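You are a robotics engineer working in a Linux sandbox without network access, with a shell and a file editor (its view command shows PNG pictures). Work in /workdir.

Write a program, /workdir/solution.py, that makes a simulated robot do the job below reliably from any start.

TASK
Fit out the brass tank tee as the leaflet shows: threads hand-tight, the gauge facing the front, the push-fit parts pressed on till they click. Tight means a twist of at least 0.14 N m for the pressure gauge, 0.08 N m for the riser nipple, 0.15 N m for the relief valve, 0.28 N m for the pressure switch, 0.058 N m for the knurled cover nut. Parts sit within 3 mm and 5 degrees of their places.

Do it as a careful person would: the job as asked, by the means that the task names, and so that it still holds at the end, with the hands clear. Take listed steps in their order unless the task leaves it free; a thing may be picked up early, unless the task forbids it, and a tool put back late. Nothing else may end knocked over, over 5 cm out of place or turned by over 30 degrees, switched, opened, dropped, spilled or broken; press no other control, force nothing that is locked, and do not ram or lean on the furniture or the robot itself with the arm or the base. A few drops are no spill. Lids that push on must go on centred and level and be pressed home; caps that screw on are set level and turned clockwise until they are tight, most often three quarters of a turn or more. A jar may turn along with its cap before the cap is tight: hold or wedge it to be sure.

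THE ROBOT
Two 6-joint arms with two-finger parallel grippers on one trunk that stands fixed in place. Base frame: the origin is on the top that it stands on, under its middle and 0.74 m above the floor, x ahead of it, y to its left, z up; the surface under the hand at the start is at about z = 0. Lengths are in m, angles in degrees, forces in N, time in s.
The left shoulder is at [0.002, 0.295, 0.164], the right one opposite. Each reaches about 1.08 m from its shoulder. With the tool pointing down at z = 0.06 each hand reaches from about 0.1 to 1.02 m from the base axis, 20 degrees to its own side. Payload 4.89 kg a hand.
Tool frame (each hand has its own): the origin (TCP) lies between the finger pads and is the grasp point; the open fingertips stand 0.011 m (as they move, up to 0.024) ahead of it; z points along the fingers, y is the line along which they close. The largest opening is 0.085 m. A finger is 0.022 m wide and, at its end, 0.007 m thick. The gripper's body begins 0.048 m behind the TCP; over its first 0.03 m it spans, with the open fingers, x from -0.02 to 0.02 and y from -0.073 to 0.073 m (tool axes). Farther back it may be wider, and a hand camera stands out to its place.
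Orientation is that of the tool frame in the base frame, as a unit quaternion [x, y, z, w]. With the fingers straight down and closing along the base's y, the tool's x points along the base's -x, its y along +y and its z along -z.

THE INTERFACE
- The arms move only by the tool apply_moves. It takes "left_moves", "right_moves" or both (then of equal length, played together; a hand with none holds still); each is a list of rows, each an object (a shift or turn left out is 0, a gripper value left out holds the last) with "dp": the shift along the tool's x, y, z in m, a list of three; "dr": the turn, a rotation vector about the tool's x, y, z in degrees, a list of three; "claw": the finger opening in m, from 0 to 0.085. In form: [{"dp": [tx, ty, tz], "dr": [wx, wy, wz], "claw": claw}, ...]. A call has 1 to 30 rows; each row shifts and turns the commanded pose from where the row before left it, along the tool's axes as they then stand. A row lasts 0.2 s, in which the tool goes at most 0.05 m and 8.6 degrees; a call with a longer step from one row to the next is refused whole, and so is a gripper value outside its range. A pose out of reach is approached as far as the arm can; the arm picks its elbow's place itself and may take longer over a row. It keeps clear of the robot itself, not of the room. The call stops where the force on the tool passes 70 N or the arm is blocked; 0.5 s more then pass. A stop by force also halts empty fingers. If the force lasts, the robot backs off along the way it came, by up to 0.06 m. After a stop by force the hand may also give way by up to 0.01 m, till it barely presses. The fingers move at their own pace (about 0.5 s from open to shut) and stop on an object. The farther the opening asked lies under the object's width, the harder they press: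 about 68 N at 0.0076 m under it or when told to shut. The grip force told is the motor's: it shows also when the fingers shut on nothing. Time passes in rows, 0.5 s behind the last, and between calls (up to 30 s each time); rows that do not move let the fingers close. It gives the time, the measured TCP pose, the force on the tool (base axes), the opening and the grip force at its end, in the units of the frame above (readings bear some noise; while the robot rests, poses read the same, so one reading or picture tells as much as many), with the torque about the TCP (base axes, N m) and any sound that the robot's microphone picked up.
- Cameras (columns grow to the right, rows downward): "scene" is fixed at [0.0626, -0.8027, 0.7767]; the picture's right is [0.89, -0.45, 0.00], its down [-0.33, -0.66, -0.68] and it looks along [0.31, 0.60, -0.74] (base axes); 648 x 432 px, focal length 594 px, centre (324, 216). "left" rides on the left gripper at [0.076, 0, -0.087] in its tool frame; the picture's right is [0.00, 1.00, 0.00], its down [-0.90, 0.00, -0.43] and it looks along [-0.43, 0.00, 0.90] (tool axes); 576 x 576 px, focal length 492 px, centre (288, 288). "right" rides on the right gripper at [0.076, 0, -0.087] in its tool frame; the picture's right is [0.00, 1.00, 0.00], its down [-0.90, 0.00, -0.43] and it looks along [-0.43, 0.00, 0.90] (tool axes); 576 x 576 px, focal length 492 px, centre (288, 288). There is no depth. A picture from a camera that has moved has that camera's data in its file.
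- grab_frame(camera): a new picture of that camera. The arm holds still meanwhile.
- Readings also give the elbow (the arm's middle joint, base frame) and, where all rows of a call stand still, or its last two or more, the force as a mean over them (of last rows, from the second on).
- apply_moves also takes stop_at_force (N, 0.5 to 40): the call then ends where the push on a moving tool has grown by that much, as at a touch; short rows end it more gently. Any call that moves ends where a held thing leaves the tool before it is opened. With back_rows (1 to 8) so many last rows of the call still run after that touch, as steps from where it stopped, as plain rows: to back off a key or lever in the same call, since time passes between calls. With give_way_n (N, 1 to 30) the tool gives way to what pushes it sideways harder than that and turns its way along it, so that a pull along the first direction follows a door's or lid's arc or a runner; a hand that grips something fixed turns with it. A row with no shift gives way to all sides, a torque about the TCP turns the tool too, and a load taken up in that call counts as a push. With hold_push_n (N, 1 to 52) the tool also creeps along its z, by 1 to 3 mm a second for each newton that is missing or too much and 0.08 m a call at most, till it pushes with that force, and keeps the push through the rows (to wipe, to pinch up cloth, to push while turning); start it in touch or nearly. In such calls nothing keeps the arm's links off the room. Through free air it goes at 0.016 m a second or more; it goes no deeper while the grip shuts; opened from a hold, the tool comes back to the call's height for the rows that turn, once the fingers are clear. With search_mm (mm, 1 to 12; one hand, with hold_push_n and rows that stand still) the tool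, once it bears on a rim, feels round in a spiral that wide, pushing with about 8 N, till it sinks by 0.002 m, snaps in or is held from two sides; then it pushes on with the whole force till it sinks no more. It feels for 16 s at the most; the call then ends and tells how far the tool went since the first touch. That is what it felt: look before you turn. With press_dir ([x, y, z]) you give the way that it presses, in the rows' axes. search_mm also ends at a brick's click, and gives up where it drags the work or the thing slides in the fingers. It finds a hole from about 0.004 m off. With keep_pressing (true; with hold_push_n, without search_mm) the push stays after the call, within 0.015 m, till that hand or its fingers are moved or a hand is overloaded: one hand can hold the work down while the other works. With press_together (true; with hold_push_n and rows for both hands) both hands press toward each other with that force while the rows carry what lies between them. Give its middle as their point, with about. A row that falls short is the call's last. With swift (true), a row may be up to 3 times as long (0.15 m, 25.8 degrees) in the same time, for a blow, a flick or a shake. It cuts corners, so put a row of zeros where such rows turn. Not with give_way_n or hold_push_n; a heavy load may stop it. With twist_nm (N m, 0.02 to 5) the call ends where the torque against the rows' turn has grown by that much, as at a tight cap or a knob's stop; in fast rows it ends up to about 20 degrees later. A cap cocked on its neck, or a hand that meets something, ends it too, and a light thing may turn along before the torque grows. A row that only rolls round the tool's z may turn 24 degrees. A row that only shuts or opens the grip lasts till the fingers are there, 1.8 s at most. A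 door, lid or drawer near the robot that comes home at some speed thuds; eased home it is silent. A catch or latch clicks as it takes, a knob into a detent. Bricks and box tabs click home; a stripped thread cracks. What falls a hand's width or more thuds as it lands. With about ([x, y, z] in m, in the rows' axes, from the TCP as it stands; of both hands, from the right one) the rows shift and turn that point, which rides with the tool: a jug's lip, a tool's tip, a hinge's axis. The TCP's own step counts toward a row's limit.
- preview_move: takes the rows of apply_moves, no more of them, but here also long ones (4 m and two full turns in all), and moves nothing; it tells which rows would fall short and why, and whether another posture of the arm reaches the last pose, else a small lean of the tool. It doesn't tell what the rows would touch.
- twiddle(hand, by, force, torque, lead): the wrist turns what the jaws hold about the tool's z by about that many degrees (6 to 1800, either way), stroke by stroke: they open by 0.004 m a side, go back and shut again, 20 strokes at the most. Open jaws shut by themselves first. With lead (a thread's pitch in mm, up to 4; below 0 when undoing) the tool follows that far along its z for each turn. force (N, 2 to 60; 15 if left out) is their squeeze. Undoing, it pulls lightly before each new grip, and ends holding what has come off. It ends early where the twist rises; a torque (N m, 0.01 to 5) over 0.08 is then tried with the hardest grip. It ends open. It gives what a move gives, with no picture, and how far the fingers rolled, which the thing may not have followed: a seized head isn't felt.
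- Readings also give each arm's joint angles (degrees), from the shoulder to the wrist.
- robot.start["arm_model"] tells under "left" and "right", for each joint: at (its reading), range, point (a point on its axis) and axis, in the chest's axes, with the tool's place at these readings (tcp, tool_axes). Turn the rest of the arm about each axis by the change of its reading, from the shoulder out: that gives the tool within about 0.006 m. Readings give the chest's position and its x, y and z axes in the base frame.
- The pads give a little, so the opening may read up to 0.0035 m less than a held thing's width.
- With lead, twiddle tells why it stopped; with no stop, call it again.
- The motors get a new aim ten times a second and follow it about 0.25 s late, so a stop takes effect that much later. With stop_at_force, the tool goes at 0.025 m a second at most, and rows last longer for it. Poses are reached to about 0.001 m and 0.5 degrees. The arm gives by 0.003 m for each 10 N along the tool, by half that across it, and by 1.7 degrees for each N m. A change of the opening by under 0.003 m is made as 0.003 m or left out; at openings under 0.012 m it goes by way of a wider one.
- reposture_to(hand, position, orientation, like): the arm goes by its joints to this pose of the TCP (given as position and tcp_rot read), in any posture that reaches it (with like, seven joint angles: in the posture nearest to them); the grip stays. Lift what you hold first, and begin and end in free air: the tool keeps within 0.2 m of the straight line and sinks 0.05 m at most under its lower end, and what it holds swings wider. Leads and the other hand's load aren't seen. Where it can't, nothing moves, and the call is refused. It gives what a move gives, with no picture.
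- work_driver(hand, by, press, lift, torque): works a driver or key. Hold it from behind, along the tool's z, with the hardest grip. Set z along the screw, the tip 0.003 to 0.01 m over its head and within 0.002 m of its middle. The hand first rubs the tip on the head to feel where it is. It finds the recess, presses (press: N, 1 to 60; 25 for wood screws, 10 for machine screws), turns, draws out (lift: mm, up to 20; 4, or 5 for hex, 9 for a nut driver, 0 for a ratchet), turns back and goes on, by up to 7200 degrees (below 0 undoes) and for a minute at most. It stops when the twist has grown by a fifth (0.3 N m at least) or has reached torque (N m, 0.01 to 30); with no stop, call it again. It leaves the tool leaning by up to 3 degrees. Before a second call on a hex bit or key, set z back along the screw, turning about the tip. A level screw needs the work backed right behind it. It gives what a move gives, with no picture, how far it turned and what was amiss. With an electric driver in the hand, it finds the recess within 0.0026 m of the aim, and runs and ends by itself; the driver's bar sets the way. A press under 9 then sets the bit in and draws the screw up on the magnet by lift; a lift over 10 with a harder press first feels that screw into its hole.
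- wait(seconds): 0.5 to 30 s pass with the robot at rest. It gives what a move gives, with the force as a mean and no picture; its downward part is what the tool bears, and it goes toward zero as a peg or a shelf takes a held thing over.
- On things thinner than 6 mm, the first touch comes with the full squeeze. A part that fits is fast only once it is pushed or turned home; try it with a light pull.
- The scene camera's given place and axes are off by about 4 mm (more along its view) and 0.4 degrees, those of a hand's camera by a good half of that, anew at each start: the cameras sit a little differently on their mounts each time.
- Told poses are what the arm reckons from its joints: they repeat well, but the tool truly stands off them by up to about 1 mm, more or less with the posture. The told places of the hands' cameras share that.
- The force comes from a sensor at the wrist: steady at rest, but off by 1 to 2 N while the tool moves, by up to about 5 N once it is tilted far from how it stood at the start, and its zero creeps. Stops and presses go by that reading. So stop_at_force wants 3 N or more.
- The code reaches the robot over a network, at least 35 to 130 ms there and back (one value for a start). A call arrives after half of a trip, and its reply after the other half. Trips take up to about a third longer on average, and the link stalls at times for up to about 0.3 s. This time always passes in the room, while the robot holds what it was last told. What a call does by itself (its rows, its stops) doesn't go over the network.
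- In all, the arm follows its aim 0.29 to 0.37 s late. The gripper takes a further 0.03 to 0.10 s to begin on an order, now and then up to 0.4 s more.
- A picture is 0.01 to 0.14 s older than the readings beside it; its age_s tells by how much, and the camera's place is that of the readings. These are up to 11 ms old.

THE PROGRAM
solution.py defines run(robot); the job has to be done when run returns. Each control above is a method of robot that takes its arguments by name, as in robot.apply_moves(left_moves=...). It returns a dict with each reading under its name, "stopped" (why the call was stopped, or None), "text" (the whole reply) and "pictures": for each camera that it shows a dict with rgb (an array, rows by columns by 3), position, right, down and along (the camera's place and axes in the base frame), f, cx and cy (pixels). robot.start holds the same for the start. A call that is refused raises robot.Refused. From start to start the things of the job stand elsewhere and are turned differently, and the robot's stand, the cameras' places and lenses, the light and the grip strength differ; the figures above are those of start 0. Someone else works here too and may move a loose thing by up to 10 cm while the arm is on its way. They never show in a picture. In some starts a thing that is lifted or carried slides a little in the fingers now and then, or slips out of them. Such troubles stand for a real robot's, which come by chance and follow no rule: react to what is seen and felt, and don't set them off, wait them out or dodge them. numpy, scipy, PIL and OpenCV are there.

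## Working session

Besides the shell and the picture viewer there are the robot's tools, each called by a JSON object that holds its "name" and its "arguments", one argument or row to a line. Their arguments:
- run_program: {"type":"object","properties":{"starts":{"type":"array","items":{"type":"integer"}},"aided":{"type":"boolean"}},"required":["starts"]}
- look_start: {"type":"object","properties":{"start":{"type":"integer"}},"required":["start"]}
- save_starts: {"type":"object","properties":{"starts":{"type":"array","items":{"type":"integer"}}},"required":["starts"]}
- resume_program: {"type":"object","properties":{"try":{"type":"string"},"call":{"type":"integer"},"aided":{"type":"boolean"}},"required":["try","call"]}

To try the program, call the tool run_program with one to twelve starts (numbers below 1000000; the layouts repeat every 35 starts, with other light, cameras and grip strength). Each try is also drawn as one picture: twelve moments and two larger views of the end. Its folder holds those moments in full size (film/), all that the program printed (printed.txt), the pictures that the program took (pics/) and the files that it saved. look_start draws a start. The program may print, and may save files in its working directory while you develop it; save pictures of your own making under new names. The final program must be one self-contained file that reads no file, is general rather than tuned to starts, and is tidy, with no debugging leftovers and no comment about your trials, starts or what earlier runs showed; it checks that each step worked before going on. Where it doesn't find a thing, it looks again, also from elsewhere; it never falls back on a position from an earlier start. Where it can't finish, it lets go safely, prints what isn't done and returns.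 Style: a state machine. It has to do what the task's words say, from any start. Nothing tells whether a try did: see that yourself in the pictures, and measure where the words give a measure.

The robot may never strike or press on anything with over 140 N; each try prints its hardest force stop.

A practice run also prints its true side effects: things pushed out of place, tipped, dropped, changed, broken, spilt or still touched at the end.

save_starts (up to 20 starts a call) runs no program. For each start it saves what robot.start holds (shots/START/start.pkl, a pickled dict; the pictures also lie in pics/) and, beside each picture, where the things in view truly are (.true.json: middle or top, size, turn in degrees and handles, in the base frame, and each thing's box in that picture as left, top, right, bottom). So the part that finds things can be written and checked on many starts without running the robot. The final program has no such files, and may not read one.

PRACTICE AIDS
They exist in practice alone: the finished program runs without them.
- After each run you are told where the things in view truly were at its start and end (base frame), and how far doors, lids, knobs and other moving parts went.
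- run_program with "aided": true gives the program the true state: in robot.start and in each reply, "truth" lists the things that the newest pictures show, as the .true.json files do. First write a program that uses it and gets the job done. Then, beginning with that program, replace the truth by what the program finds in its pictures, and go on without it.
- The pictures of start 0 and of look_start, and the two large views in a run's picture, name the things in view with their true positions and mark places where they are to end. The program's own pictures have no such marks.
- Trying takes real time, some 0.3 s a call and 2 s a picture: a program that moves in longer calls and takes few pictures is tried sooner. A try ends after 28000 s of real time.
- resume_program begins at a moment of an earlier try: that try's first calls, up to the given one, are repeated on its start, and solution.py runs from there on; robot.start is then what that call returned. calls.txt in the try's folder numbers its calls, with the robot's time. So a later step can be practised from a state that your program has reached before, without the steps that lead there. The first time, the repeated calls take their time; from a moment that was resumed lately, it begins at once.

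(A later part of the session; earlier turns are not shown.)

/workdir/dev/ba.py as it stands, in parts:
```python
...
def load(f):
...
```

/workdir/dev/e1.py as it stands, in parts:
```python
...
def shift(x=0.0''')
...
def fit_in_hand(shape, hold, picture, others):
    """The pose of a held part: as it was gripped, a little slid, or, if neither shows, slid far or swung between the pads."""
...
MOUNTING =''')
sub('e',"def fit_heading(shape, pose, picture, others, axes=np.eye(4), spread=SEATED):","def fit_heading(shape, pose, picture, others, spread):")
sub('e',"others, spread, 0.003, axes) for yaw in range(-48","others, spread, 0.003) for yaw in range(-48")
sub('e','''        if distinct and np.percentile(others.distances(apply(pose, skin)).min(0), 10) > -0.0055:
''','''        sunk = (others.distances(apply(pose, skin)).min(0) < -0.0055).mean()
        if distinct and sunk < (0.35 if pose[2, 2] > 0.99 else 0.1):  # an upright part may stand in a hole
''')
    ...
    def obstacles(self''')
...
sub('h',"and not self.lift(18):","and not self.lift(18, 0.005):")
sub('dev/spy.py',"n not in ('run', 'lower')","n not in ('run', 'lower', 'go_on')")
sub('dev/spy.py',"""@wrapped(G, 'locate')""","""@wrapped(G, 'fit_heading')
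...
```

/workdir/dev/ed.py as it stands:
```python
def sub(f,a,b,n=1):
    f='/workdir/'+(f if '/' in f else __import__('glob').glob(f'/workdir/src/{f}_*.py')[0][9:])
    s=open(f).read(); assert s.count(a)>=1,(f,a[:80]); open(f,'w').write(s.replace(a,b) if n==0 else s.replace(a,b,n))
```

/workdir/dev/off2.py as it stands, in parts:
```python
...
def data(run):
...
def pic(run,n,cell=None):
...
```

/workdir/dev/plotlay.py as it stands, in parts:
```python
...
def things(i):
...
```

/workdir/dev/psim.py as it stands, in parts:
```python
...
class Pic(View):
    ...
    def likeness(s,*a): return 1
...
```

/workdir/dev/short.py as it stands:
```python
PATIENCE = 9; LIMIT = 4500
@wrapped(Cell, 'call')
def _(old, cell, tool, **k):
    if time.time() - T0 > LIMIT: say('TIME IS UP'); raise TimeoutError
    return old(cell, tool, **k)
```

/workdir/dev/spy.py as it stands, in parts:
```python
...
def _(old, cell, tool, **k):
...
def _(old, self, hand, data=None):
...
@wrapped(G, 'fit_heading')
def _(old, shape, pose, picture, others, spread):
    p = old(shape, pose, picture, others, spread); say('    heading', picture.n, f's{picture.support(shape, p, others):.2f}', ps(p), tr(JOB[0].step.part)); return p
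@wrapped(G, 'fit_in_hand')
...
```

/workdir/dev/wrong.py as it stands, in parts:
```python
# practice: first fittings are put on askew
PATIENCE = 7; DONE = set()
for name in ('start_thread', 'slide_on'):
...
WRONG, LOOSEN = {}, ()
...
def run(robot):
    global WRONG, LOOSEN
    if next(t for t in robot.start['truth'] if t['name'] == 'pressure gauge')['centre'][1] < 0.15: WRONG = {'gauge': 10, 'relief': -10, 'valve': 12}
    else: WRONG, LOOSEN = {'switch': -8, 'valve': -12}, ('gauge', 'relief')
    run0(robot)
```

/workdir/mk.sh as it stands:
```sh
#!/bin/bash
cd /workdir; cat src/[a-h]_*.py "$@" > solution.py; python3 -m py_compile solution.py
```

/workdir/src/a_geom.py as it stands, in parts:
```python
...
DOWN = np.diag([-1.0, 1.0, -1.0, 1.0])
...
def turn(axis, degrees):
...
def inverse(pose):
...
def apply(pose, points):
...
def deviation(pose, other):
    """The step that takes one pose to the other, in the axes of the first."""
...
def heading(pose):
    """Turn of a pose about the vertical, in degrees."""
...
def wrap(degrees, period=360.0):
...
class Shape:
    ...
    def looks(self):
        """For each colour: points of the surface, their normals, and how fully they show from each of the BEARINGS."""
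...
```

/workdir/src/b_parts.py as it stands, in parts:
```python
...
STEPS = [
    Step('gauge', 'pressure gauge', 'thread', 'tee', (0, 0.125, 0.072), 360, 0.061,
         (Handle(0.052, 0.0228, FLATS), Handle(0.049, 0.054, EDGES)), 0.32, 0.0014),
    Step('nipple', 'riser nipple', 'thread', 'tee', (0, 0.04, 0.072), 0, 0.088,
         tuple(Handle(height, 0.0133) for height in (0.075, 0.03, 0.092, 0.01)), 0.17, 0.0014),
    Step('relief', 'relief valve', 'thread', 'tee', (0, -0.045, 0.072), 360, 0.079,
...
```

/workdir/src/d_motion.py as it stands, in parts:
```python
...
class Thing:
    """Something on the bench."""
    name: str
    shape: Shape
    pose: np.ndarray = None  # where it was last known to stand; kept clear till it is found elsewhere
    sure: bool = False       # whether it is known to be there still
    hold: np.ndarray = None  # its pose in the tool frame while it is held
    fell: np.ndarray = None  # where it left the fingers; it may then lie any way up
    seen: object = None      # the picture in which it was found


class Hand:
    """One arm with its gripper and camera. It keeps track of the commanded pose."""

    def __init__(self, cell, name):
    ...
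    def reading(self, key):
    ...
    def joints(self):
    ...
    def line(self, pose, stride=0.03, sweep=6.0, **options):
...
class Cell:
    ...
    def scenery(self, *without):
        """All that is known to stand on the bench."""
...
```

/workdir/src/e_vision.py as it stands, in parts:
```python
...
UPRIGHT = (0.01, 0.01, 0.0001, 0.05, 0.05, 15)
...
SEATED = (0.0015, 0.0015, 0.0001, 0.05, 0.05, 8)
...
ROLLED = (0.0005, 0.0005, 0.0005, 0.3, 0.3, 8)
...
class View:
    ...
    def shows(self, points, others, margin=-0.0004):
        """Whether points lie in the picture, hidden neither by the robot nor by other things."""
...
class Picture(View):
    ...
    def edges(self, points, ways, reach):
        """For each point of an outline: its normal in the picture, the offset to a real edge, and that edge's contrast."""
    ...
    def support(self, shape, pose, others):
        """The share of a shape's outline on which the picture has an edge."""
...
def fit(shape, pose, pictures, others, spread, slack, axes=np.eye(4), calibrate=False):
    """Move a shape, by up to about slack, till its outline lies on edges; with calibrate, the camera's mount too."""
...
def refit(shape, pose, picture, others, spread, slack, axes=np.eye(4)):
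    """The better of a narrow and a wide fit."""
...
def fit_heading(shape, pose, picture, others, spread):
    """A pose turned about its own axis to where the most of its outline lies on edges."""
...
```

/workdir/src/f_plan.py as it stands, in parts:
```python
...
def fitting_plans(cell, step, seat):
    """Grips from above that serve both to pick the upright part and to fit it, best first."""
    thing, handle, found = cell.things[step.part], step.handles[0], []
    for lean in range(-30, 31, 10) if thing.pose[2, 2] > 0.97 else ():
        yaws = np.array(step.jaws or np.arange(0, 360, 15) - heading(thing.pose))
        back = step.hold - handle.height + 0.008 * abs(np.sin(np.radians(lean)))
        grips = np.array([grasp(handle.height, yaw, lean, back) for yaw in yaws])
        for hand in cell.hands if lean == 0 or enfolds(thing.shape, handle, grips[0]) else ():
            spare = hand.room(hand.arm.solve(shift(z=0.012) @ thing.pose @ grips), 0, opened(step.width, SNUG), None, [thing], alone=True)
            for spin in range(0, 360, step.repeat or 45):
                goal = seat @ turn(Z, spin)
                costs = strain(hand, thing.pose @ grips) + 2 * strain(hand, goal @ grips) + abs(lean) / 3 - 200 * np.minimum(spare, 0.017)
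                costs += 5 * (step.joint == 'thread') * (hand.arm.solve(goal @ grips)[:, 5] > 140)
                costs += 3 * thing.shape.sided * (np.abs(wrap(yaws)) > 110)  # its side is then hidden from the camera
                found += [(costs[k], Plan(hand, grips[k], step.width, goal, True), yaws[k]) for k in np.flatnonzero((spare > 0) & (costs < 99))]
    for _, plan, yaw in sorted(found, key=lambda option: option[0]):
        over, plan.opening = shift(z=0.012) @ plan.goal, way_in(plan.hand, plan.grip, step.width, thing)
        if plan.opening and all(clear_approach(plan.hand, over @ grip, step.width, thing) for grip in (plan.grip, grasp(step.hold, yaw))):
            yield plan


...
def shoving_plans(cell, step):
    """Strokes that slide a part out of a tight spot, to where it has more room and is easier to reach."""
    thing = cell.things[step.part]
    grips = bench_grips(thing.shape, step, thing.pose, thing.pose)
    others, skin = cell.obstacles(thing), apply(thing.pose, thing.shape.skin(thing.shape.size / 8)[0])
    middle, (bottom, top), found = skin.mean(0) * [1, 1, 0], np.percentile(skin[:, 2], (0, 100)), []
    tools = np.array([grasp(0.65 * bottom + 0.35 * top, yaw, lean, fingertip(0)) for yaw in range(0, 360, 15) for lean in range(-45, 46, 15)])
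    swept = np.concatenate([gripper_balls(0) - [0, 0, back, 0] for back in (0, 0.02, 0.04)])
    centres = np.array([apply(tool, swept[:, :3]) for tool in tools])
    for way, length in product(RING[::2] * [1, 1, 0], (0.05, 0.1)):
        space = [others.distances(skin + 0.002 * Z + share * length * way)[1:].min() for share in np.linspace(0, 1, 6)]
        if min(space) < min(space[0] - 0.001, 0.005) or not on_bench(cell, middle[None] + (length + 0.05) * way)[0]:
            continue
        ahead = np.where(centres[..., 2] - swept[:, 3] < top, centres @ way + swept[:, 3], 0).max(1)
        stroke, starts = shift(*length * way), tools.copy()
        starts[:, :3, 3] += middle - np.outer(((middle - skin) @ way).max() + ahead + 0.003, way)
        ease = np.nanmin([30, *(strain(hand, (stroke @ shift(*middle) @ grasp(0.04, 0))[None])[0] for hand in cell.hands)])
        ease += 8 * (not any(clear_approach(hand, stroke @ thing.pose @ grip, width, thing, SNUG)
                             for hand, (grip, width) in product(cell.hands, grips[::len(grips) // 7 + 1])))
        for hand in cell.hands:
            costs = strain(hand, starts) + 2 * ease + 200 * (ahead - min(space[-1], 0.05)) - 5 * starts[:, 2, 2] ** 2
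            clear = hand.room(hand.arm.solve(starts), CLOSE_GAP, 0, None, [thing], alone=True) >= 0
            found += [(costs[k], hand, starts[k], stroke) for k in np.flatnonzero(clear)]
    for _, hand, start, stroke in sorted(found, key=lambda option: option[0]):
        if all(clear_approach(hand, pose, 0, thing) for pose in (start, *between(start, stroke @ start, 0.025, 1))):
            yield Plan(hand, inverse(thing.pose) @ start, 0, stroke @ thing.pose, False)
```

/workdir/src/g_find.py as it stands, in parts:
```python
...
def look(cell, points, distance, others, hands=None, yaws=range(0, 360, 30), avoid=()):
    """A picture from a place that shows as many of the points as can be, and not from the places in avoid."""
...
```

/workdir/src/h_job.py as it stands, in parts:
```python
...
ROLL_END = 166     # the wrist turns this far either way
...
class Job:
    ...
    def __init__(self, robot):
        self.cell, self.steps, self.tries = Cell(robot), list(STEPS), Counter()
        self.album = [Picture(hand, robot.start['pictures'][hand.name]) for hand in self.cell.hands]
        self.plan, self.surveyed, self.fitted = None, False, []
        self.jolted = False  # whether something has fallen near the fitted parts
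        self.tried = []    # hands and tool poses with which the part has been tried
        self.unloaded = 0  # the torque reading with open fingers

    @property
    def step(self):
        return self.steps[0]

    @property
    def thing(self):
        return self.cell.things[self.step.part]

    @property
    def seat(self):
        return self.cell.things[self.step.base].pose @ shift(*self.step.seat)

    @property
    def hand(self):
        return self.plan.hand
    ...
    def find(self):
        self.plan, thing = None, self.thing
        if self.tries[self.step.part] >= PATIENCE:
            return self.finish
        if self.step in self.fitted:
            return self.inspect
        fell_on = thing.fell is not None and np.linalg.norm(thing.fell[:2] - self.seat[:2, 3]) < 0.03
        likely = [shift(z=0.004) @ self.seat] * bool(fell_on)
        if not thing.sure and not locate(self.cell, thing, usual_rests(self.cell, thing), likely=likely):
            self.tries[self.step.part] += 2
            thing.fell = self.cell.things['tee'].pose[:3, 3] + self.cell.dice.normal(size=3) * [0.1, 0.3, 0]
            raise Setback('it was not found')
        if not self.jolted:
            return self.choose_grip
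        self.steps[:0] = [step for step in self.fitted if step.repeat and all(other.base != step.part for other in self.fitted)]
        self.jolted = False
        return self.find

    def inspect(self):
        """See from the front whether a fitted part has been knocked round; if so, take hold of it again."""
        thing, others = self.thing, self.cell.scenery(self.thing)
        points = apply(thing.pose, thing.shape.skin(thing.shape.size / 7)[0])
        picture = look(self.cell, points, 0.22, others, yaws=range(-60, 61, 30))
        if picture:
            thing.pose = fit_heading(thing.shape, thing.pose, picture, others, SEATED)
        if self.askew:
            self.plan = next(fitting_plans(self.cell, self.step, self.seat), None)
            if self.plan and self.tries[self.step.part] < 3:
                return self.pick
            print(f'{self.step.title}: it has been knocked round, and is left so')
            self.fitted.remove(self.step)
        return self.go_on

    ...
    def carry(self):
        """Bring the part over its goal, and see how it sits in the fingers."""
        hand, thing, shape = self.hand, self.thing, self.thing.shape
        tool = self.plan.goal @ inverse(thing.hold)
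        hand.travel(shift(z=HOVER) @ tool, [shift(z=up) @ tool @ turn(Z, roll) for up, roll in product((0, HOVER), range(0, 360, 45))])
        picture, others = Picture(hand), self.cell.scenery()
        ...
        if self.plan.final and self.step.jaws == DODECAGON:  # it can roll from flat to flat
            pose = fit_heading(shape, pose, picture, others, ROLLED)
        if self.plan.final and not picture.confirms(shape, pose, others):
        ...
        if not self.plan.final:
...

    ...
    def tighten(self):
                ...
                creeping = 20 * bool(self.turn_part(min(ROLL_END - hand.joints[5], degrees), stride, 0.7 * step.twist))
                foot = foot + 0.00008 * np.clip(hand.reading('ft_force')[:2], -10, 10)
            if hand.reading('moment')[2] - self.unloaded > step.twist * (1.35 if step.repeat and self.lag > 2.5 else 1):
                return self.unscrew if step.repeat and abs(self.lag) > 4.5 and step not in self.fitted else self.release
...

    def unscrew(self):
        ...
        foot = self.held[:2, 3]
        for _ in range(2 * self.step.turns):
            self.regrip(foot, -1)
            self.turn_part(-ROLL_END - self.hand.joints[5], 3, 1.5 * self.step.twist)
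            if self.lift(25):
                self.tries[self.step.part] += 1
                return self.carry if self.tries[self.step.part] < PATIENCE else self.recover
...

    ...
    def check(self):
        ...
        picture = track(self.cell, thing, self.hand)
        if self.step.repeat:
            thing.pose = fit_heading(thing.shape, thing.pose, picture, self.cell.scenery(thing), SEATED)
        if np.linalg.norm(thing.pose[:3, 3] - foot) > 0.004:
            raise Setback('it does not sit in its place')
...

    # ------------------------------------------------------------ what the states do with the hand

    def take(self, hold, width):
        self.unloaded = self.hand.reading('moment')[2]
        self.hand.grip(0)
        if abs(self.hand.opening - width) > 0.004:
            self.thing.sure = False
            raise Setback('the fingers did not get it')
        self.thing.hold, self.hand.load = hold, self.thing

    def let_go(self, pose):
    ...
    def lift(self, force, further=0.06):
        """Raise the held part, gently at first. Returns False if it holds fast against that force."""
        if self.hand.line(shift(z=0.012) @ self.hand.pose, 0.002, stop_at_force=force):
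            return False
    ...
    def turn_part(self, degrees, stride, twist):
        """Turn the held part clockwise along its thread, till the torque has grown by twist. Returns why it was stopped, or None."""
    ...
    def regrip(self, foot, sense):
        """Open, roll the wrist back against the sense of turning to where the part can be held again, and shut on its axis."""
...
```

```bash
cd /workdir/dev && cat off2.py | head -60; python3 -c "
import pickle;c=pickle.load(open('carries.pkl','rb'));print(len(c),c[:3])"; ls
```

```text
"""Offline access to the pictures of a spied run."""
import os; os.environ['OMP_NUM_THREADS']='1'; os.environ['OPENBLAS_NUM_THREADS']='1'
import sys,pickle,glob,types,time
m=types.ModuleType('sol'); sys.modules['sol']=m
for f in sorted(glob.glob('/workdir/src/[a-h]_*.py')): exec(compile(open(f).read(),f,'exec'),m.__dict__)
globals().update({k:v for k,v in m.__dict__.items() if not k.startswith('__')})
cv2.setNumThreads(1); np.set_printoptions(precision=3,suppress=True,linewidth=180)
from meas import save
_D={}
def data(run):
    if run not in _D:
        if len(_D)>3: _D.clear()
        _D[run]=pickle.load(open(glob.glob(f'/workdir/runs/{run}/pics.pkl')[0],'rb'))
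    return _D[run]
def pic(run,n,cell=None):
    d=data(run); p=d['pics'][n]; fresh=cell is None
    cell=cell or Cell(types.SimpleNamespace(start=d['start'])); cell.reply=p['reply']
    if fresh:
        for h,M in zip(cell.hands,p['mounts']): h.mount=M
        for k,(a,b) in p['things'].items(): cell.things[k].pose,cell.things[k].hold=a,b
    hand=next(h for h in cell.hands if h.name==p['hand'])
    P=Picture(hand,{**p['pic'],'rgb':cv2.imdecode(p['pic']['rgb'],1)[...,::-1]}); P.meta=p; P.tool=hand.measured
    return cell,P
def pose_of(P,name):
    t=P.hand.cell.things[name]; return t.pose if t.hold is None else P.tool@t.hold
def crop(P,shape,poses,size=300,pad=1.4,label='',others=None,full=False):
    O=others or Shape(ROOM[:1]); uv=P.project(apply(poses[0],shape.corners)); c=(uv.min(0)+uv.max(0))/2; h=np.ptp(uv,axis=0).max()/2*pad+6
    if full or h>288: c=np.array([288,288]); h=288
    k=-size/2/h; M=np.array([[k,0,size/2-k*c[0]],[0,k,size/2-k*c[1]]]); im=cv2.warpAffine((255*(P.image/255)**.7).astype(np.uint8),M,(size,size),flags=cv2.INTER_CUBIC)
    for p,col in zip(poses,((0,255,255),(255,0,255))):
        for u in P.project(P.outline(shape,p,O)[0])@M[:,:2].T+M[:,2]:
            if 0<=u.min() and u.max()<size-2: im[int(u[1]):int(u[1])+2,int(u[0]):int(u[0])+2]=col
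    cv2.putText(im,label,(2,12),0,.45,(255,255,255)); return im
if __name__=='__main__':
    size,cols=int(sys.argv[1]),int(sys.argv[2]); ims=[]
    for a in sys.argv[3:]:
        if 'start' in a: run=a; continue
        n,*k=a.split(':'); cell,P=pic(run,int(n)); name=k[0].replace('_',' ') if k and k[0] else P.meta['state'][1]; t=cell.things[name]; O=cell.scenery(t); p=pose_of(P,name)
        if p is None: ims.append(crop(P,t.shape,[shift(z=-5)],size,label=a,full=True)); continue
        if 'r' in k[1:]: p=refit(t.shape,p,P,O,UPRIGHT if p[2,2]>.99 else TIPPED,.006)
        ims.append(crop(P,t.shape,[p],size,label=f"{a} {P.meta['state'] and P.meta['state'][0]} {P.likeness(t.shape,p,O):.2f}",others=O,full='f' in k[1:]))
    save(ims,cols)
254 [('020_start1', 33, 'gauge', array([ 0.30093995, -2.93003201,  1.8018799 ]), np.float64(-0.16196671956966052), np.float64(0.42783387664787287)), ('021_start1', 41, 'gauge', array([ 0.27283701, -2.86546093, -0.09877065]), np.float64(-0.1146077962858746), np.float64(0.42225283854751816)), ('021_start1', 45, 'nipple', array([ 0.92076831,  0.04675177, -0.2       ]), np.float64(0.0), np.float64(0.7538540227365812))]
aid.py
armchk.py
ba.py
cal0.pkl
capture.py
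carries.pkl
carries0.res
carries1.res
circ.py
col.py
det.py
dims.py
drop.py
e1.py
e2.py
e3.py
e4.py
e5.py
e6.py
e7.py
e8.py
ed.py
ev.py
exp1.py
exp_catch.py
exp_fold.py
exp_post.py
fake.py
g1.py
inhand.py
lib0.py
loc.py
loc2.py
m1.py
m2.py
m3.py
meas.py
mont.py
near.py
off.py
off2.py
opt.py
opt2.py
ov.py
plotlay.py
ps.sh
psim.py
rnd.py
round.py
short.py
show.py
spy.py
src_v024
src_v027
src_v030
src_v038
src_v041
t1.py
t2.py
t3.py
t4.py
t5.py
t6.py
t7.py
t8.py
t9.py
tab.py
trust.py
wrong.py
```

```bash
cd /workdir/dev && cat > v1.py <<'E'
from off2 import *
import os
out=[]
for d in sorted(glob.glob('/workdir/runs/0[34]*/pics.pkl')):
    run=d.split('/')[-2]
    if int(run[:3])<35: continue
    try: D=data(run)
    except Exception as e: continue
    for n,p in enumerate(D['pics']):
        if p['state'] and tuple(p['state'])==('carry','valve') and p['things']['valve'][1] is not None and 'valve' in p['known']:
            cell,P=pic(run,n); t=cell.things['valve']; O=cell.scenery()
            if (P.tool@t.hold)[2,2]<.99 or (P.tool@t.hold)[2,3]<.12: continue
            pose=fit_in_hand(t.shape,t.hold,P,O); true=wrap(p['known']['valve']['yaw']+90)
            gy=heading(inverse(t.hold)@inverse(DOWN))
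            base=pose@turn(Z,true-heading(pose))
            row=[]
            for yaw in range(-60,61,15):
                f=fit(t.shape,base@turn(Z,yaw),[P],O,ROLLED,0.003)
                row.append((wrap(heading(f)-true),P.support(t.shape,f,O),P.likeness(t.shape,f,O)))
            red=apply(base,t.shape.looks['red'][0]); vis=P.shows(red,O).mean()
            print(run,n,f'grip{gy:.0f} err{heading(pose)-true:.1f} vis{vis:.2f}',' '.join(f'{a:.0f}:{100*s:.0f}/{100*l:.0f}' for a,s,l in row),flush=True)
E
timeout 570 python3 v1.py
```

```text
035_start40 68 grip-30 err0.0 vis1.00 -59:60/24 -45:60/32 -33:62/40 -16:64/46 0:74/62 13:65/47 31:60/28 46:63/40 59:64/45
035_start49 61 grip-46 err0.1 vis1.00 -61:63/41 -46:63/42 -30:63/45 -17:68/51 -0:78/63 16:65/42 28:66/47 43:67/52 63:70/52
035_start68 61 grip-31 err-0.7 vis1.00 -58:60/29 -43:60/33 -29:62/40 -14:64/50 -1:73/62 16:63/42 28:60/31 45:63/42 62:66/47
039_start52 65 grip-31 err0.1 vis1.00 -60:63/35 -44:65/36 -28:66/40 -15:66/44 -0:74/58 16:66/41 32:62/34 46:66/42 61:68/47
039_start57 66 grip16 err-0.4 vis1.00 -63:66/32 -46:60/28 -29:63/25 -14:67/48 1:72/50 15:68/49 29:66/30 43:64/30 59:63/22
039_start64 54 grip-60 err1.2 vis1.00 -62:58/39 -45:59/38 -28:61/44 -14:62/44 0:70/58 15:63/46 28:64/50 44:64/49 62:66/48
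040_start62 51 grip-76 err0.0 vis0.76 -60:62/41 -44:62/42 -31:63/44 -15:63/47 -1:73/62 16:68/51 30:68/52 45:69/56 60:71/57
040_start75 71 grip44 err0.1 vis1.00 -63:74/55 -46:70/50 -30:70/48 -16:68/47 -0:76/57 15:70/57 29:65/42 44:63/38 58:62/42
041_start214 105 grip-61 err-0.1 vis1.00 -61:60/39 -46:62/33 -32:64/42 -14:65/46 -0:73/58 14:67/49 30:67/50 43:69/50 62:71/50
041_start65 71 grip9 err0.8 vis1.00 -61:60/26 -47:59/23 -30:61/27 -15:66/42 1:73/52 16:66/43 33:65/29 45:63/27 60:59/21
041_start73 53 grip-89 err0.0 vis0.62 -60:67/47 -45:64/42 -29:65/48 -14:69/55 -0:78/68 13:73/58 31:74/54 45:76/60 57:79/63
041_start90 56 grip-120 err0.2 vis0.43 -60:62/45 -45:65/45 -31:68/50 -14:72/58 -2:75/61 19:77/58 30:79/67 45:78/63 60:78/61
044_start350 59 grip-15 err-0.1 vis1.00 -59:63/22 -45:64/24 -30:67/30 -13:70/48 0:76/56 14:69/38 30:66/24 45:63/25 63:67/35
044_start351 64 grip-90 err0.0 vis0.62 -61:64/44 -46:63/38 -30:63/40 -14:67/50 -1:76/64 14:72/51 31:73/52 48:75/56 61:78/61
044_start356 58 grip2 err0.2 vis1.00 -63:53/18 -45:58/18 -30:58/18 -15:62/36 1:70/50 14:63/33 29:60/26 45:57/22 57:57/23
044_start357 56 grip-92 err0.2 vis0.57 -60:69/45 -47:68/40 -31:68/44 -15:74/53 -1:80/68 16:78/53 30:79/56 45:81/56 58:84/65
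044_start44 90 grip-30 err-10.9 vis1.00 -59:64/35 -43:64/42 -30:64/45 -13:67/51 0:77/59 16:66/41 31:68/40 44:67/50 61:70/51
045_start357 64 grip-105 err0.0 vis0.43 -60:69/39 -45:67/38 -29:72/50 -14:76/57 -2:80/64 15:80/59 32:82/59 44:85/65 60:85/64
```

```bash
cd /workdir/dev && cp -r ../src src_v045 && python3 - <<'E'
from ed import sub
sub('e','''def fit_heading(shape, pose, picture, others, spread):
    """A pose turned about its own axis to where the most of its outline lies on edges."""
    fits = [fit(shape, pose @ turn(Z, yaw), [picture], others, spread, 0.003) for yaw in range(-48, 49, 8)]
    return max(fits, key=lambda fitted: picture.support(shape, fitted, others) - 0.001 * abs(deviation(pose, fitted)[5]))
''','''def fit_heading(shape, pose, picture, others, spread, reach):
    """A pose turned about its own axis, by up to about reach, to where it fits best."""
    fits = [fit(shape, pose @ turn(Z, yaw), [picture], others, spread, 0.003) for yaw in range(-reach, reach + 1, 10)]
    return max(fits, key=lambda fitted: picture.support(shape, fitted, others) + picture.likeness(shape, fitted, others)
               - 0.15 * abs(deviation(pose, fitted)[5]) / reach)
''')
sub('f',"costs += 3 * thing.shape.sided * (np.abs(wrap(yaws)) > 110)","costs += 4 * thing.shape.sided * (np.abs(wrap(yaws)) > 80)")
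sub('h','''        likely = [shift(z=0.004) @ self.seat] * bool(fell_on)
''','''        likely = [shift(z=0.004) @ self.seat @ turn(Z, yaw) for yaw in range(0, self.step.repeat or 1, 20) if fell_on]
''')
sub('h','''        """See from the front whether a fitted part has been knocked round; if so, take hold of it again."""
        thing, others = self.thing, self.cell.scenery(self.thing)
        points = apply(thing.pose, thing.shape.skin(thing.shape.size / 7)[0])
        picture = look(self.cell, points, 0.22, others, yaws=range(-60, 61, 30))
        if picture:
            thing.pose = fit_heading(thing.shape, thing.pose, picture, others, SEATED)
        if self.askew:
''','''        """See whether a fitted part has been knocked round; if so, take hold of it again."""
        self.see_heading(self.front_view())
        if self.askew:
''')
sub('h',"pose = fit_heading(shape, pose, picture, others, ROLLED)","pose = fit_heading(shape, pose, picture, others, ROLLED, 30)")
sub('h','''            if hand.reading('moment')[2] - self.unloaded > step.twist * (1.35 if step.repeat and self.lag > 2.5 else 1):''',
'''            if hand.reading('moment')[2] - self.unloaded > step.twist * (1.5 if step.repeat and self.lag > 1 else 1):''')
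sub('h','''        for _ in range(2 * self.step.turns):
            self.regrip(foot, -1)
            self.turn_part(-ROLL_END - self.hand.joints[5], 3, 1.5 * self.step.twist)
            if self.lift(25):
''','''        for _ in range(2 * self.step.turns + 3):
            self.regrip(foot, -1)
            self.turn_part(-ROLL_END - self.hand.joints[5], 3, 2 * self.step.twist)
            foot = foot + self.give
            if self.lift(12):
''')
sub('h',"foot = foot + 0.00008 * np.clip(hand.reading('ft_force')[:2], -10, 10)","foot = foot + self.give")
sub('h','''    @property
    def askew(self):''','''    @property
    def give(self):
        """The sideways shift that eases the force on the hand."""
        return 0.00008 * np.clip(self.hand.reading('ft_force')[:2], -10, 10)

    @property
    def askew(self):''')
sub('h','''        if self.step.repeat:
            thing.pose = fit_heading(thing.shape, thing.pose, picture, self.cell.scenery(thing), SEATED)
''','''        if self.step.repeat:
            self.see_heading(thing.shape.sided and self.front_view() or picture)
''')
sub('h','''    # ------------------------------------------------------------ what the states do with the hand
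''','''    # ------------------------------------------------------------ what the states do with the hand

    def front_view(self):
        return look(self.cell, self.thing.skin, 0.22, self.cell.scenery(self.thing), yaws=range(-60, 61, 30))

    def see_heading(self, picture):
        thing = self.thing
        if picture:
            thing.pose = fit_heading(thing.shape, thing.pose, picture, self.cell.scenery(thing), SEATED, self.step.repeat // 2)
''')
sub('d','''    seen: object = None      # the picture in which it was found
''','''    seen: object = None      # the picture in which it was found

    @property
    def skin(self):
        return apply(self.pose, self.shape.skin(self.shape.size / 8)[0])
''')
sub('f',"others, skin = cell.obstacles(thing), apply(thing.pose, thing.shape.skin(thing.shape.size / 8)[0])","others, skin = cell.obstacles(thing), thing.skin")
sub('h',"if self.hand.line(shift(z=0.012) @ self.hand.pose, 0.002, stop_at_force=force):","if self.hand.line(shift(z=0.009 + 0.0006 * force) @ self.hand.pose, 0.002, stop_at_force=force):")
sub('dev/spy.py','''def _(old, shape, pose, picture, others, spread):
    p = old(shape, pose, picture, others, spread); say''','''def _(old, shape, pose, picture, others, spread, reach):
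    p = old(shape, pose, picture, others, spread, reach); say''')
E
cat > v2.py <<'E'
from off2 import *
k=int(sys.argv[1]); i=0
for d in sorted(glob.glob('/workdir/runs/04*/pics.pkl')):
    run=d.split('/')[-2]; i+=1
    if i%2!=k: continue
    try: D=data(run)
    except Exception as e: continue
    row=[]
    for n,p in enumerate(D['pics']):
        if p['state'] and p['state'][0] in('check','inspect') and p['state'][1] in ('gauge','relief','switch','cover','valve'):
            name=p['state'][1]; cell,P=pic(run,n); t=cell.things[name]; O=cell.scenery(t); rep=next(s.repeat for s in STEPS if s.part==name)
            pose=refit(t.shape,t.pose,P,O,UPRIGHT,.006); t0=time.time()
            f=fit_heading(t.shape,pose,P,O,SEATED,rep//2); true=p['known'][name]['yaw']+90
            row.append(f'{name}:{wrap(heading(f)-true,rep):.1f}')
    print(run,*row,f'{time.time()-t0:.1f}s' if row else '',flush=True)
E
(timeout 560 python3 v2.py 0 & timeout 560 python3 v2.py 1; wait)
```

```text
040_start38 gauge:-0.2 relief:-0.5 switch:-0.7 cover:0.4 1.6s
040_start62 gauge:-0.0 relief:-0.9 switch:-0.1 cover:-0.1 valve:-0.8 4.6s
040_start75 gauge:-0.8 relief:-0.1 switch:0.1 cover:0.1 valve:-0.6 4.4s
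041_start214 gauge:-0.1 relief:-0.6 switch:-0.0 cover:-0.6 valve:0.3 4.4s
041_start44 gauge:0.1 gauge:0.3 relief:0.2 switch:0.0 3.1s
041_start63 gauge:-0.9 relief:-0.0 switch:0.2 3.2s
041_start65 gauge:0.0 relief:-0.9 switch:-0.1 cover:0.1 valve:-0.5 4.8s
041_start73 gauge:-0.7 relief:-0.3 switch:0.4 cover:0.8 valve:-0.1 5.0s
044_start350 gauge:0.0 relief:0.0 switch:-0.0 cover:-0.1 valve:-0.8 4.9s
041_start90 gauge:0.2 gauge:0.2 relief:-0.4 switch:0.7 cover:-0.4 valve:1.5 4.8s
044_start356 gauge:-0.2 relief:0.0 switch:-0.0 cover:-0.2 valve:0.5 5.0s
044_start351 gauge:-1.2 relief:-1.6 switch:0.4 cover:0.5 valve:0.4 5.0s
044_start358 gauge:-0.4 4.3s
045_start350 
044_start357 gauge:-0.5 relief:-0.5 switch:-0.3 cover:-0.4 valve:-0.4 4.2s
044_start44 gauge:-0.0 relief:-0.7 switch:-0.4 cover:0.2 valve:-0.1 4.5s
045_start357 switch:-0.4 gauge:-0.6 gauge:0.2 relief:0.1 relief:-0.2 switch:-0.8 cover:-0.4 valve:0.4 4.7s
```

```bash
cd /workdir && python3 - <<'E'
import pickle
for s in (350,357):
    d=pickle.load(open(f'runs/045_start{s}/pics.pkl','rb'))['start']
    print(s,d['left_position'],d['right_position'])
import glob
for s in range(35):
    d=pickle.load(open(f'shots/{s}/start.pkl','rb')); print(s,d['left_position'],end='; ')
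E
```

```text
350 [0.387, -0.0363, 0.3563] [0.1925, -0.7853, 0.3462]
357 [0.5204, 0.2108, 0.3939] [0.5071, -0.2405, 0.3424]
0 [0.5594, 0.0436, 0.3683]; 1 [0.5272, 0.1915, 0.3197]; 2 [0.5366, 0.1652, 0.3729]; 3 [0.4628, 0.106, 0.3709]; 4 [0.3869, -0.0332, 0.3549]; 5 [0.3872, -0.0305, 0.3476]; 6 [0.5607, -0.015, 0.3107]; 7 [0.6487, 0.252, 0.2881]; 8 [0.5086, 0.2376, 0.3876]; 9 [0.5618, -0.0137, 0.3502]; 10 [0.5592, -0.0438, 0.3038]; 11 [0.6174, 0.1837, 0.2842]; 12 [0.5576, 0.0632, 0.3429]; 13 [0.5612, 0.003, 0.3087]; 14 [0.5612, -0.0089, 0.3279]; 15 [0.5314, 0.18, 0.2905]; 16 [0.3883, -0.0117, 0.3751]; 17 [0.5476, 0.2802, 0.2955]; 18 [0.467, 0.0846, 0.3645]; 19 [0.5611, -0.0123, 0.358]; 20 [0.3885, -0.0148, 0.3445]; 21 [0.6159, 0.3719, 0.3189]; 22 [0.5134, 0.2262, 0.3672]; 23 [0.5158, 0.2209, 0.3726]; 24 [0.3878, -0.0021, 0.3682]; 25 [0.5108, 0.2323, 0.3152]; 26 [0.4885, 0.2761, 0.388]; 27 [0.3886, -0.0229, 0.3538]; 28 [0.569, 0.1814, 0.2927]; 29 [0.5599, 0.0354, 0.3077]; 30 [0.5609, 0.0122, 0.3677]; 31 [0.5611, -0.0064, 0.3076]; 32 [0.466, 0.0902, 0.3937]; 33 [0.5177, 0.295, 0.3638]; 34 [0.5457, 0.13, 0.3376]; 
```

```bash
cd /workdir && python3 - <<'E'
s=open('dev/wrong.py').read()
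s=s.replace("""    if next(t for t in robot.start['truth'] if t['name'] == 'pressure gauge')['centre'][1] < 0.15: WRONG = {'gauge': 10, 'relief': -10, 'valve': 12}
    else: WRONG""","""    if abs(robot.start['right_position'][1] + 0.7853) < 0.0003: WRONG = {'gauge': 10, 'relief': -10, 'valve': 12}
    elif abs(robot.start['right_position'][1] + 0.2405) < 0.0003: WRONG""").replace("PATIENCE = 7; ","")
open('dev/wrong.py','w').write(s)
E
./mk.sh dev/spy.py dev/short.py dev/wrong.py
```

```text
(no output)
```

{"name": "run_program", "arguments": {
  "starts": [350,357,358,359,360,361,362,363],
  "aided": true
}}

```text
start 350: the program ran to its end; ended at 1944 s after 812 calls; force stops 0; side effects: none; picture: runs/046_start350/film.png
truly, at the start (base frame, m): switch cover middle [0.445, -0.39, 0.026], turned 22.0 degrees; pressure gauge middle [0.266, 0.09, 0.067], turned -90.0 degrees; relief valve middle [0.423, 0.09, 0.067], turned -90.0 degrees; riser nipple middle [0.346, 0.09, 0.057], turned -90.0 degrees; pressure switch middle [0.296, -0.49, 0.064], turned -90.0 degrees; knurled cover nut middle [0.497, -0.492, 0.008], turned -83.0 degrees; push-fit ball valve middle [0.42, 0.299, 0.019], turned 95.0 degrees; blue pipe stub middle [0.411, -0.49, 0.061], turned -90.0 degrees; push-fit end cap middle [0.136, -0.108, 0.016], turned 101.0 degrees; leaflet middle [0.635, -0.249, 0.133], turned -95.0 degrees
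truly, at the end (base frame, m): switch cover middle [0.316, -0.161, 0.218], turned 90.0 degrees; pressure gauge middle [0.317, -0.075, 0.11], turned -90.0 degrees; relief valve middle [0.313, -0.245, 0.109], turned -90.0 degrees; pressure switch middle [0.316, -0.16, 0.208], turned 90.0 degrees; knurled cover nut middle [0.316, -0.16, 0.252], turned -64.0 degrees; push-fit ball valve middle [0.308, -0.325, 0.124], turned -89.0 degrees; blue pipe stub middle [0.316, -0.325, 0.195], turned -44.0 degrees; push-fit end cap middle [0.316, -0.325, 0.241], turned 44.0 degrees; leaflet middle [0.635, -0.249, 0.133], turned -95.0 degrees
ball valve: the fingers did not get round it: stopped in row 15 (right hand): the force on the tool changed by as much as was asked; the commanded pose now lies on the row's line, as far along as the tool got
ball valve: it faces the wrong way
All parts are fitted.

start 357: the program ran to its end; ended at 1494 s after 651 calls; force stops 0; side effects: none; picture: runs/046_start357/film.png
truly, at the start (base frame, m): switch cover middle [0.41, -0.52, 0.026], turned -149.0 degrees; pressure gauge middle [0.267, 0.24, 0.067], turned -90.0 degrees; relief valve middle [0.423, 0.24, 0.067], turned -90.0 degrees; riser nipple middle [0.346, 0.24, 0.057], turned -90.0 degrees; pressure switch middle [0.296, -0.34, 0.064], turned -90.0 degrees; push-fit ball valve middle [0.543, 0.234, 0.019], turned -96.0 degrees; blue pipe stub middle [0.411, -0.34, 0.061], turned -90.0 degrees; push-fit end cap middle [0.55, 0.16, 0.016], turned -118.0 degrees; leaflet middle [0.602, -0.134, 0.133], turned -84.0 degrees
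truly, at the end (base frame, m): switch cover middle [0.316, -0.011, 0.218], turned -91.0 degrees; pressure gauge middle [0.317, 0.075, 0.11], turned -90.0 degrees; relief valve middle [0.313, -0.095, 0.109], turned -90.0 degrees; riser nipple middle [0.316, -0.01, 0.122], turned -135.0 degrees; pressure switch middle [0.316, -0.01, 0.208], turned 89.0 degrees; knurled cover nut middle [0.316, -0.01, 0.252], turned -5.0 degrees; push-fit ball valve middle [0.308, -0.175, 0.124], turned -90.0 degrees; blue pipe stub middle [0.316, -0.175, 0.195], turned -46.0 degrees; push-fit end cap middle [0.316, -0.175, 0.241], turned -117.0 degrees
ball valve: it faces the wrong way
All parts are fitted.

start 358: the program ran to its end; ended at 1231 s after 520 calls; force stops 0; side effects: none; picture: runs/046_start358/film.png
truly, at the start (base frame, m): switch cover middle [0.389, -0.226, 0.026], turned 63.0 degrees; pressure gauge middle [0.217, 0.19, 0.067], turned -90.0 degrees; relief valve middle [0.373, 0.19, 0.067], turned -90.0 degrees; riser nipple middle [0.296, 0.19, 0.057], turned -90.0 degrees; pressure switch middle [0.246, -0.39, 0.064], turned -90.0 degrees; knurled cover nut middle [0.237, -0.466, 0.008], turned -122.0 degrees; push-fit ball valve middle [0.435, 0.234, 0.019], turned -90.0 degrees; blue pipe stub middle [0.361, -0.39, 0.061], turned -90.0 degrees; push-fit end cap middle [0.327, 0.309, 0.016], turned 97.0 degrees; leaflet middle [0.569, -0.19, 0.133], turned -85.0 degrees
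truly, at the end (base frame, m): switch cover middle [0.266, -0.06, 0.218], turned 90.0 degrees; pressure gauge middle [0.267, 0.025, 0.11], turned -90.0 degrees; relief valve middle [0.263, -0.145, 0.109], turned -90.0 degrees; riser nipple middle [0.266, -0.06, 0.122], turned -135.0 degrees; pressure switch middle [0.266, -0.06, 0.208], turned -90.0 degrees; knurled cover nut middle [0.266, -0.06, 0.252], turned -70.0 degrees; push-fit ball valve middle [0.258, -0.225, 0.124], turned -90.0 degrees; blue pipe stub middle [0.266, -0.225, 0.195], turned -40.0 degrees; push-fit end cap middle [0.266, -0.225, 0.241], turned 38.0 degrees; leaflet middle [0.569, -0.19, 0.133], turned -85.0 degrees
All parts are fitted.

start 359: the program ran to its end; ended at 2149 s after 841 calls; force stops 0; side effects: none; picture: runs/046_start359/film.png
truly, at the start (base frame, m): switch cover middle [0.489, -0.531, 0.026], turned -117.0 degrees; pressure gauge middle [0.267, 0.19, 0.067], turned -90.0 degrees; relief valve middle [0.423, 0.19, 0.067], turned -90.0 degrees; riser nipple middle [0.346, 0.19, 0.057], turned -90.0 degrees; pressure switch middle [0.296, -0.39, 0.064], turned -90.0 degrees; push-fit ball valve middle [0.394, 0.105, 0.019], turned -162.0 degrees; blue pipe stub middle [0.411, -0.39, 0.061], turned -90.0 degrees; push-fit end cap middle [0.093, 0.015, 0.016], turned 22.0 degrees; leaflet middle [0.572, -0.094, 0.133], turned -94.0 degrees
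truly, at the end (base frame, m): switch cover middle [0.317, -0.061, 0.218], turned 94.0 degrees; pressure gauge middle [0.316, 0.025, 0.11], turned -88.0 degrees; relief valve middle [0.313, -0.145, 0.109], turned -90.0 degrees; pressure switch middle [0.316, -0.06, 0.208], turned 94.0 degrees; knurled cover nut middle [0.316, -0.06, 0.252], turned -59.0 degrees; push-fit ball valve middle [0.308, -0.225, 0.124], turned -90.0 degrees; blue pipe stub middle [0.316, -0.225, 0.195], turned -44.0 degrees; push-fit end cap middle [0.367, 0.351, 0.016], turned 5.0 degrees
pressure switch: its thread did not catch
switch cover: the cover is no longer where it was
ball valve: the valve slipped out of the fingers
ball valve: the valve slipped out of the fingers
ball valve: the valve slipped out of the fingers
end cap: the cap slipped out of the fingers
end cap: it did not come down on its place: stopped in row 20 (right hand): the arm was blocked (forearm on something outside); the commanded pose is now the measured one
end cap: it did not come down on its place: stopped in row 20 (right hand): the arm was blocked (forearm on something outside); the commanded pose is now the measured one
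end cap: it did not come down on its place: stopped in row 21 (right hand): the arm was blocked (forearm on something outside); the commanded pose is now the measured one
Not done: end cap

start 360: the program ran to its end; ended at 1502 s after 607 calls; force stops 0; side effects: none; picture: runs/046_start360/film.png
truly, at the start (base frame, m): switch cover middle [0.246, -0.589, 0.026], turned 145.0 degrees; pressure gauge middle [0.266, 0.14, 0.067], turned -90.0 degrees; relief valve middle [0.423, 0.14, 0.067], turned -90.0 degrees; riser nipple middle [0.346, 0.14, 0.057], turned -90.0 degrees; pressure switch middle [0.296, -0.44, 0.064], turned -90.0 degrees; knurled cover nut middle [0.218, -0.298, 0.008], turned -151.0 degrees; push-fit ball valve middle [0.408, 0.329, 0.019], turned 167.0 degrees; blue pipe stub middle [0.411, -0.44, 0.061], turned -90.0 degrees; push-fit end cap middle [0.21, -0.151, 0.016], turned 120.0 degrees; leaflet middle [0.55, -0.135, 0.133], turned -94.0 degrees
truly, at the end (base frame, m): switch cover middle [0.315, -0.111, 0.218], turned -90.0 degrees; pressure gauge middle [0.317, -0.025, 0.11], turned -90.0 degrees; riser nipple middle [0.316, -0.11, 0.122], turned -134.0 degrees; pressure switch middle [0.316, -0.11, 0.208], turned 90.0 degrees; knurled cover nut middle [0.316, -0.11, 0.252], turned -148.0 degrees; push-fit end cap middle [0.316, -0.275, 0.241], turned 28.0 degrees
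All parts are fitted.

start 361: the program ran to its end; ended at 1530 s after 629 calls; force stops 0; side effects: none; picture: runs/046_start361/film.png
truly, at the start (base frame, m): switch cover middle [0.532, -0.475, 0.026], turned 4.0 degrees; pressure gauge middle [0.267, 0.24, 0.067], turned -90.0 degrees; relief valve middle [0.423, 0.24, 0.067], turned -90.0 degrees; riser nipple middle [0.346, 0.24, 0.057], turned -90.0 degrees; pressure switch middle [0.296, -0.34, 0.064], turned -90.0 degrees; push-fit ball valve middle [0.48, 0.458, 0.019], turned 60.0 degrees; blue pipe stub middle [0.411, -0.34, 0.061], turned -90.0 degrees; leaflet middle [0.642, -0.016, 0.133], turned -97.0 degrees
truly, at the end (base frame, m): switch cover middle [0.316, -0.011, 0.218], turned 91.0 degrees; pressure gauge middle [0.317, 0.075, 0.11], turned -90.0 degrees; relief valve middle [0.313, -0.095, 0.109], turned -90.0 degrees; riser nipple middle [0.316, -0.01, 0.122], turned -134.0 degrees; pressure switch middle [0.316, -0.01, 0.208], turned 91.0 degrees; knurled cover nut middle [0.316, -0.01, 0.252], turned -17.0 degrees; push-fit ball valve middle [0.308, -0.175, 0.124], turned -90.0 degrees; blue pipe stub middle [0.316, -0.175, 0.195], turned -46.0 degrees; push-fit end cap middle [0.316, -0.175, 0.241], turned 19.0 degrees
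All parts are fitted.

start 362: the program ran to its end; ended at 1422 s after 584 calls; force stops 0; side effects: none; picture: runs/046_start362/film.png
truly, at the start (base frame, m): switch cover middle [0.544, -0.428, 0.026], turned -162.0 degrees; pressure gauge middle [0.266, 0.19, 0.067], turned -90.0 degrees; relief valve middle [0.423, 0.19, 0.067], turned -90.0 degrees; riser nipple middle [0.346, 0.19, 0.057], turned -90.0 degrees; pressure switch middle [0.296, -0.39, 0.064], turned -90.0 degrees; knurled cover nut middle [0.477, -0.299, 0.008], turned 82.0 degrees; push-fit ball valve middle [0.008, 0.176, 0.019], turned 175.0 degrees; blue pipe stub middle [0.411, -0.39, 0.061], turned -90.0 degrees; push-fit end cap middle [0.194, 0.114, 0.016], turned 170.0 degrees; leaflet middle [0.645, -0.114, 0.133], turned -77.0 degrees
truly, at the end (base frame, m): switch cover middle [0.316, -0.061, 0.218], turned -90.0 degrees; pressure gauge middle [0.316, 0.025, 0.11], turned -90.0 degrees; relief valve middle [0.313, -0.145, 0.109], turned -90.0 degrees; riser nipple middle [0.316, -0.06, 0.122], turned -135.0 degrees; pressure switch middle [0.316, -0.06, 0.208], turned 90.0 degrees; push-fit ball valve middle [0.308, -0.225, 0.124], turned -90.0 degrees; blue pipe stub middle [0.316, -0.225, 0.195], turned -43.0 degrees; push-fit end cap middle [0.316, -0.225, 0.241], turned -150.0 degrees
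switch cover: the cover is no longer where it was
ball valve: the valve slipped out of the fingers
All parts are fitted.

start 363: the program ran to its end; ended at 1309 s after 534 calls; force stops 0; side effects: none; picture: runs/046_start363/film.png
truly, at the start (base frame, m): switch cover middle [0.434, -0.549, 0.026], turned -174.0 degrees; pressure gauge middle [0.266, 0.14, 0.067], turned -90.0 degrees; relief valve middle [0.423, 0.14, 0.067], turned -90.0 degrees; riser nipple middle [0.346, 0.14, 0.057], turned -90.0 degrees; pressure switch middle [0.296, -0.44, 0.064], turned -90.0 degrees; push-fit ball valve middle [0.192, 0.315, 0.019], turned 85.0 degrees; blue pipe stub middle [0.411, -0.44, 0.061], turned -90.0 degrees; push-fit end cap middle [0.091, 0.007, 0.016], turned 59.0 degrees; leaflet middle [0.563, -0.145, 0.133], turned -71.0 degrees
truly, at the end (base frame, m): switch cover middle [0.316, -0.11, 0.218], turned -89.0 degrees; pressure gauge middle [0.317, -0.025, 0.11], turned -90.0 degrees; relief valve middle [0.313, -0.195, 0.109], turned -90.0 degrees; push-fit ball valve middle [0.308, -0.275, 0.124], turned -90.0 degrees; blue pipe stub middle [0.316, -0.275, 0.195], turned -45.0 degrees; push-fit end cap middle [0.316, -0.275, 0.241], turned 159.0 degrees
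All parts are fitted.
```

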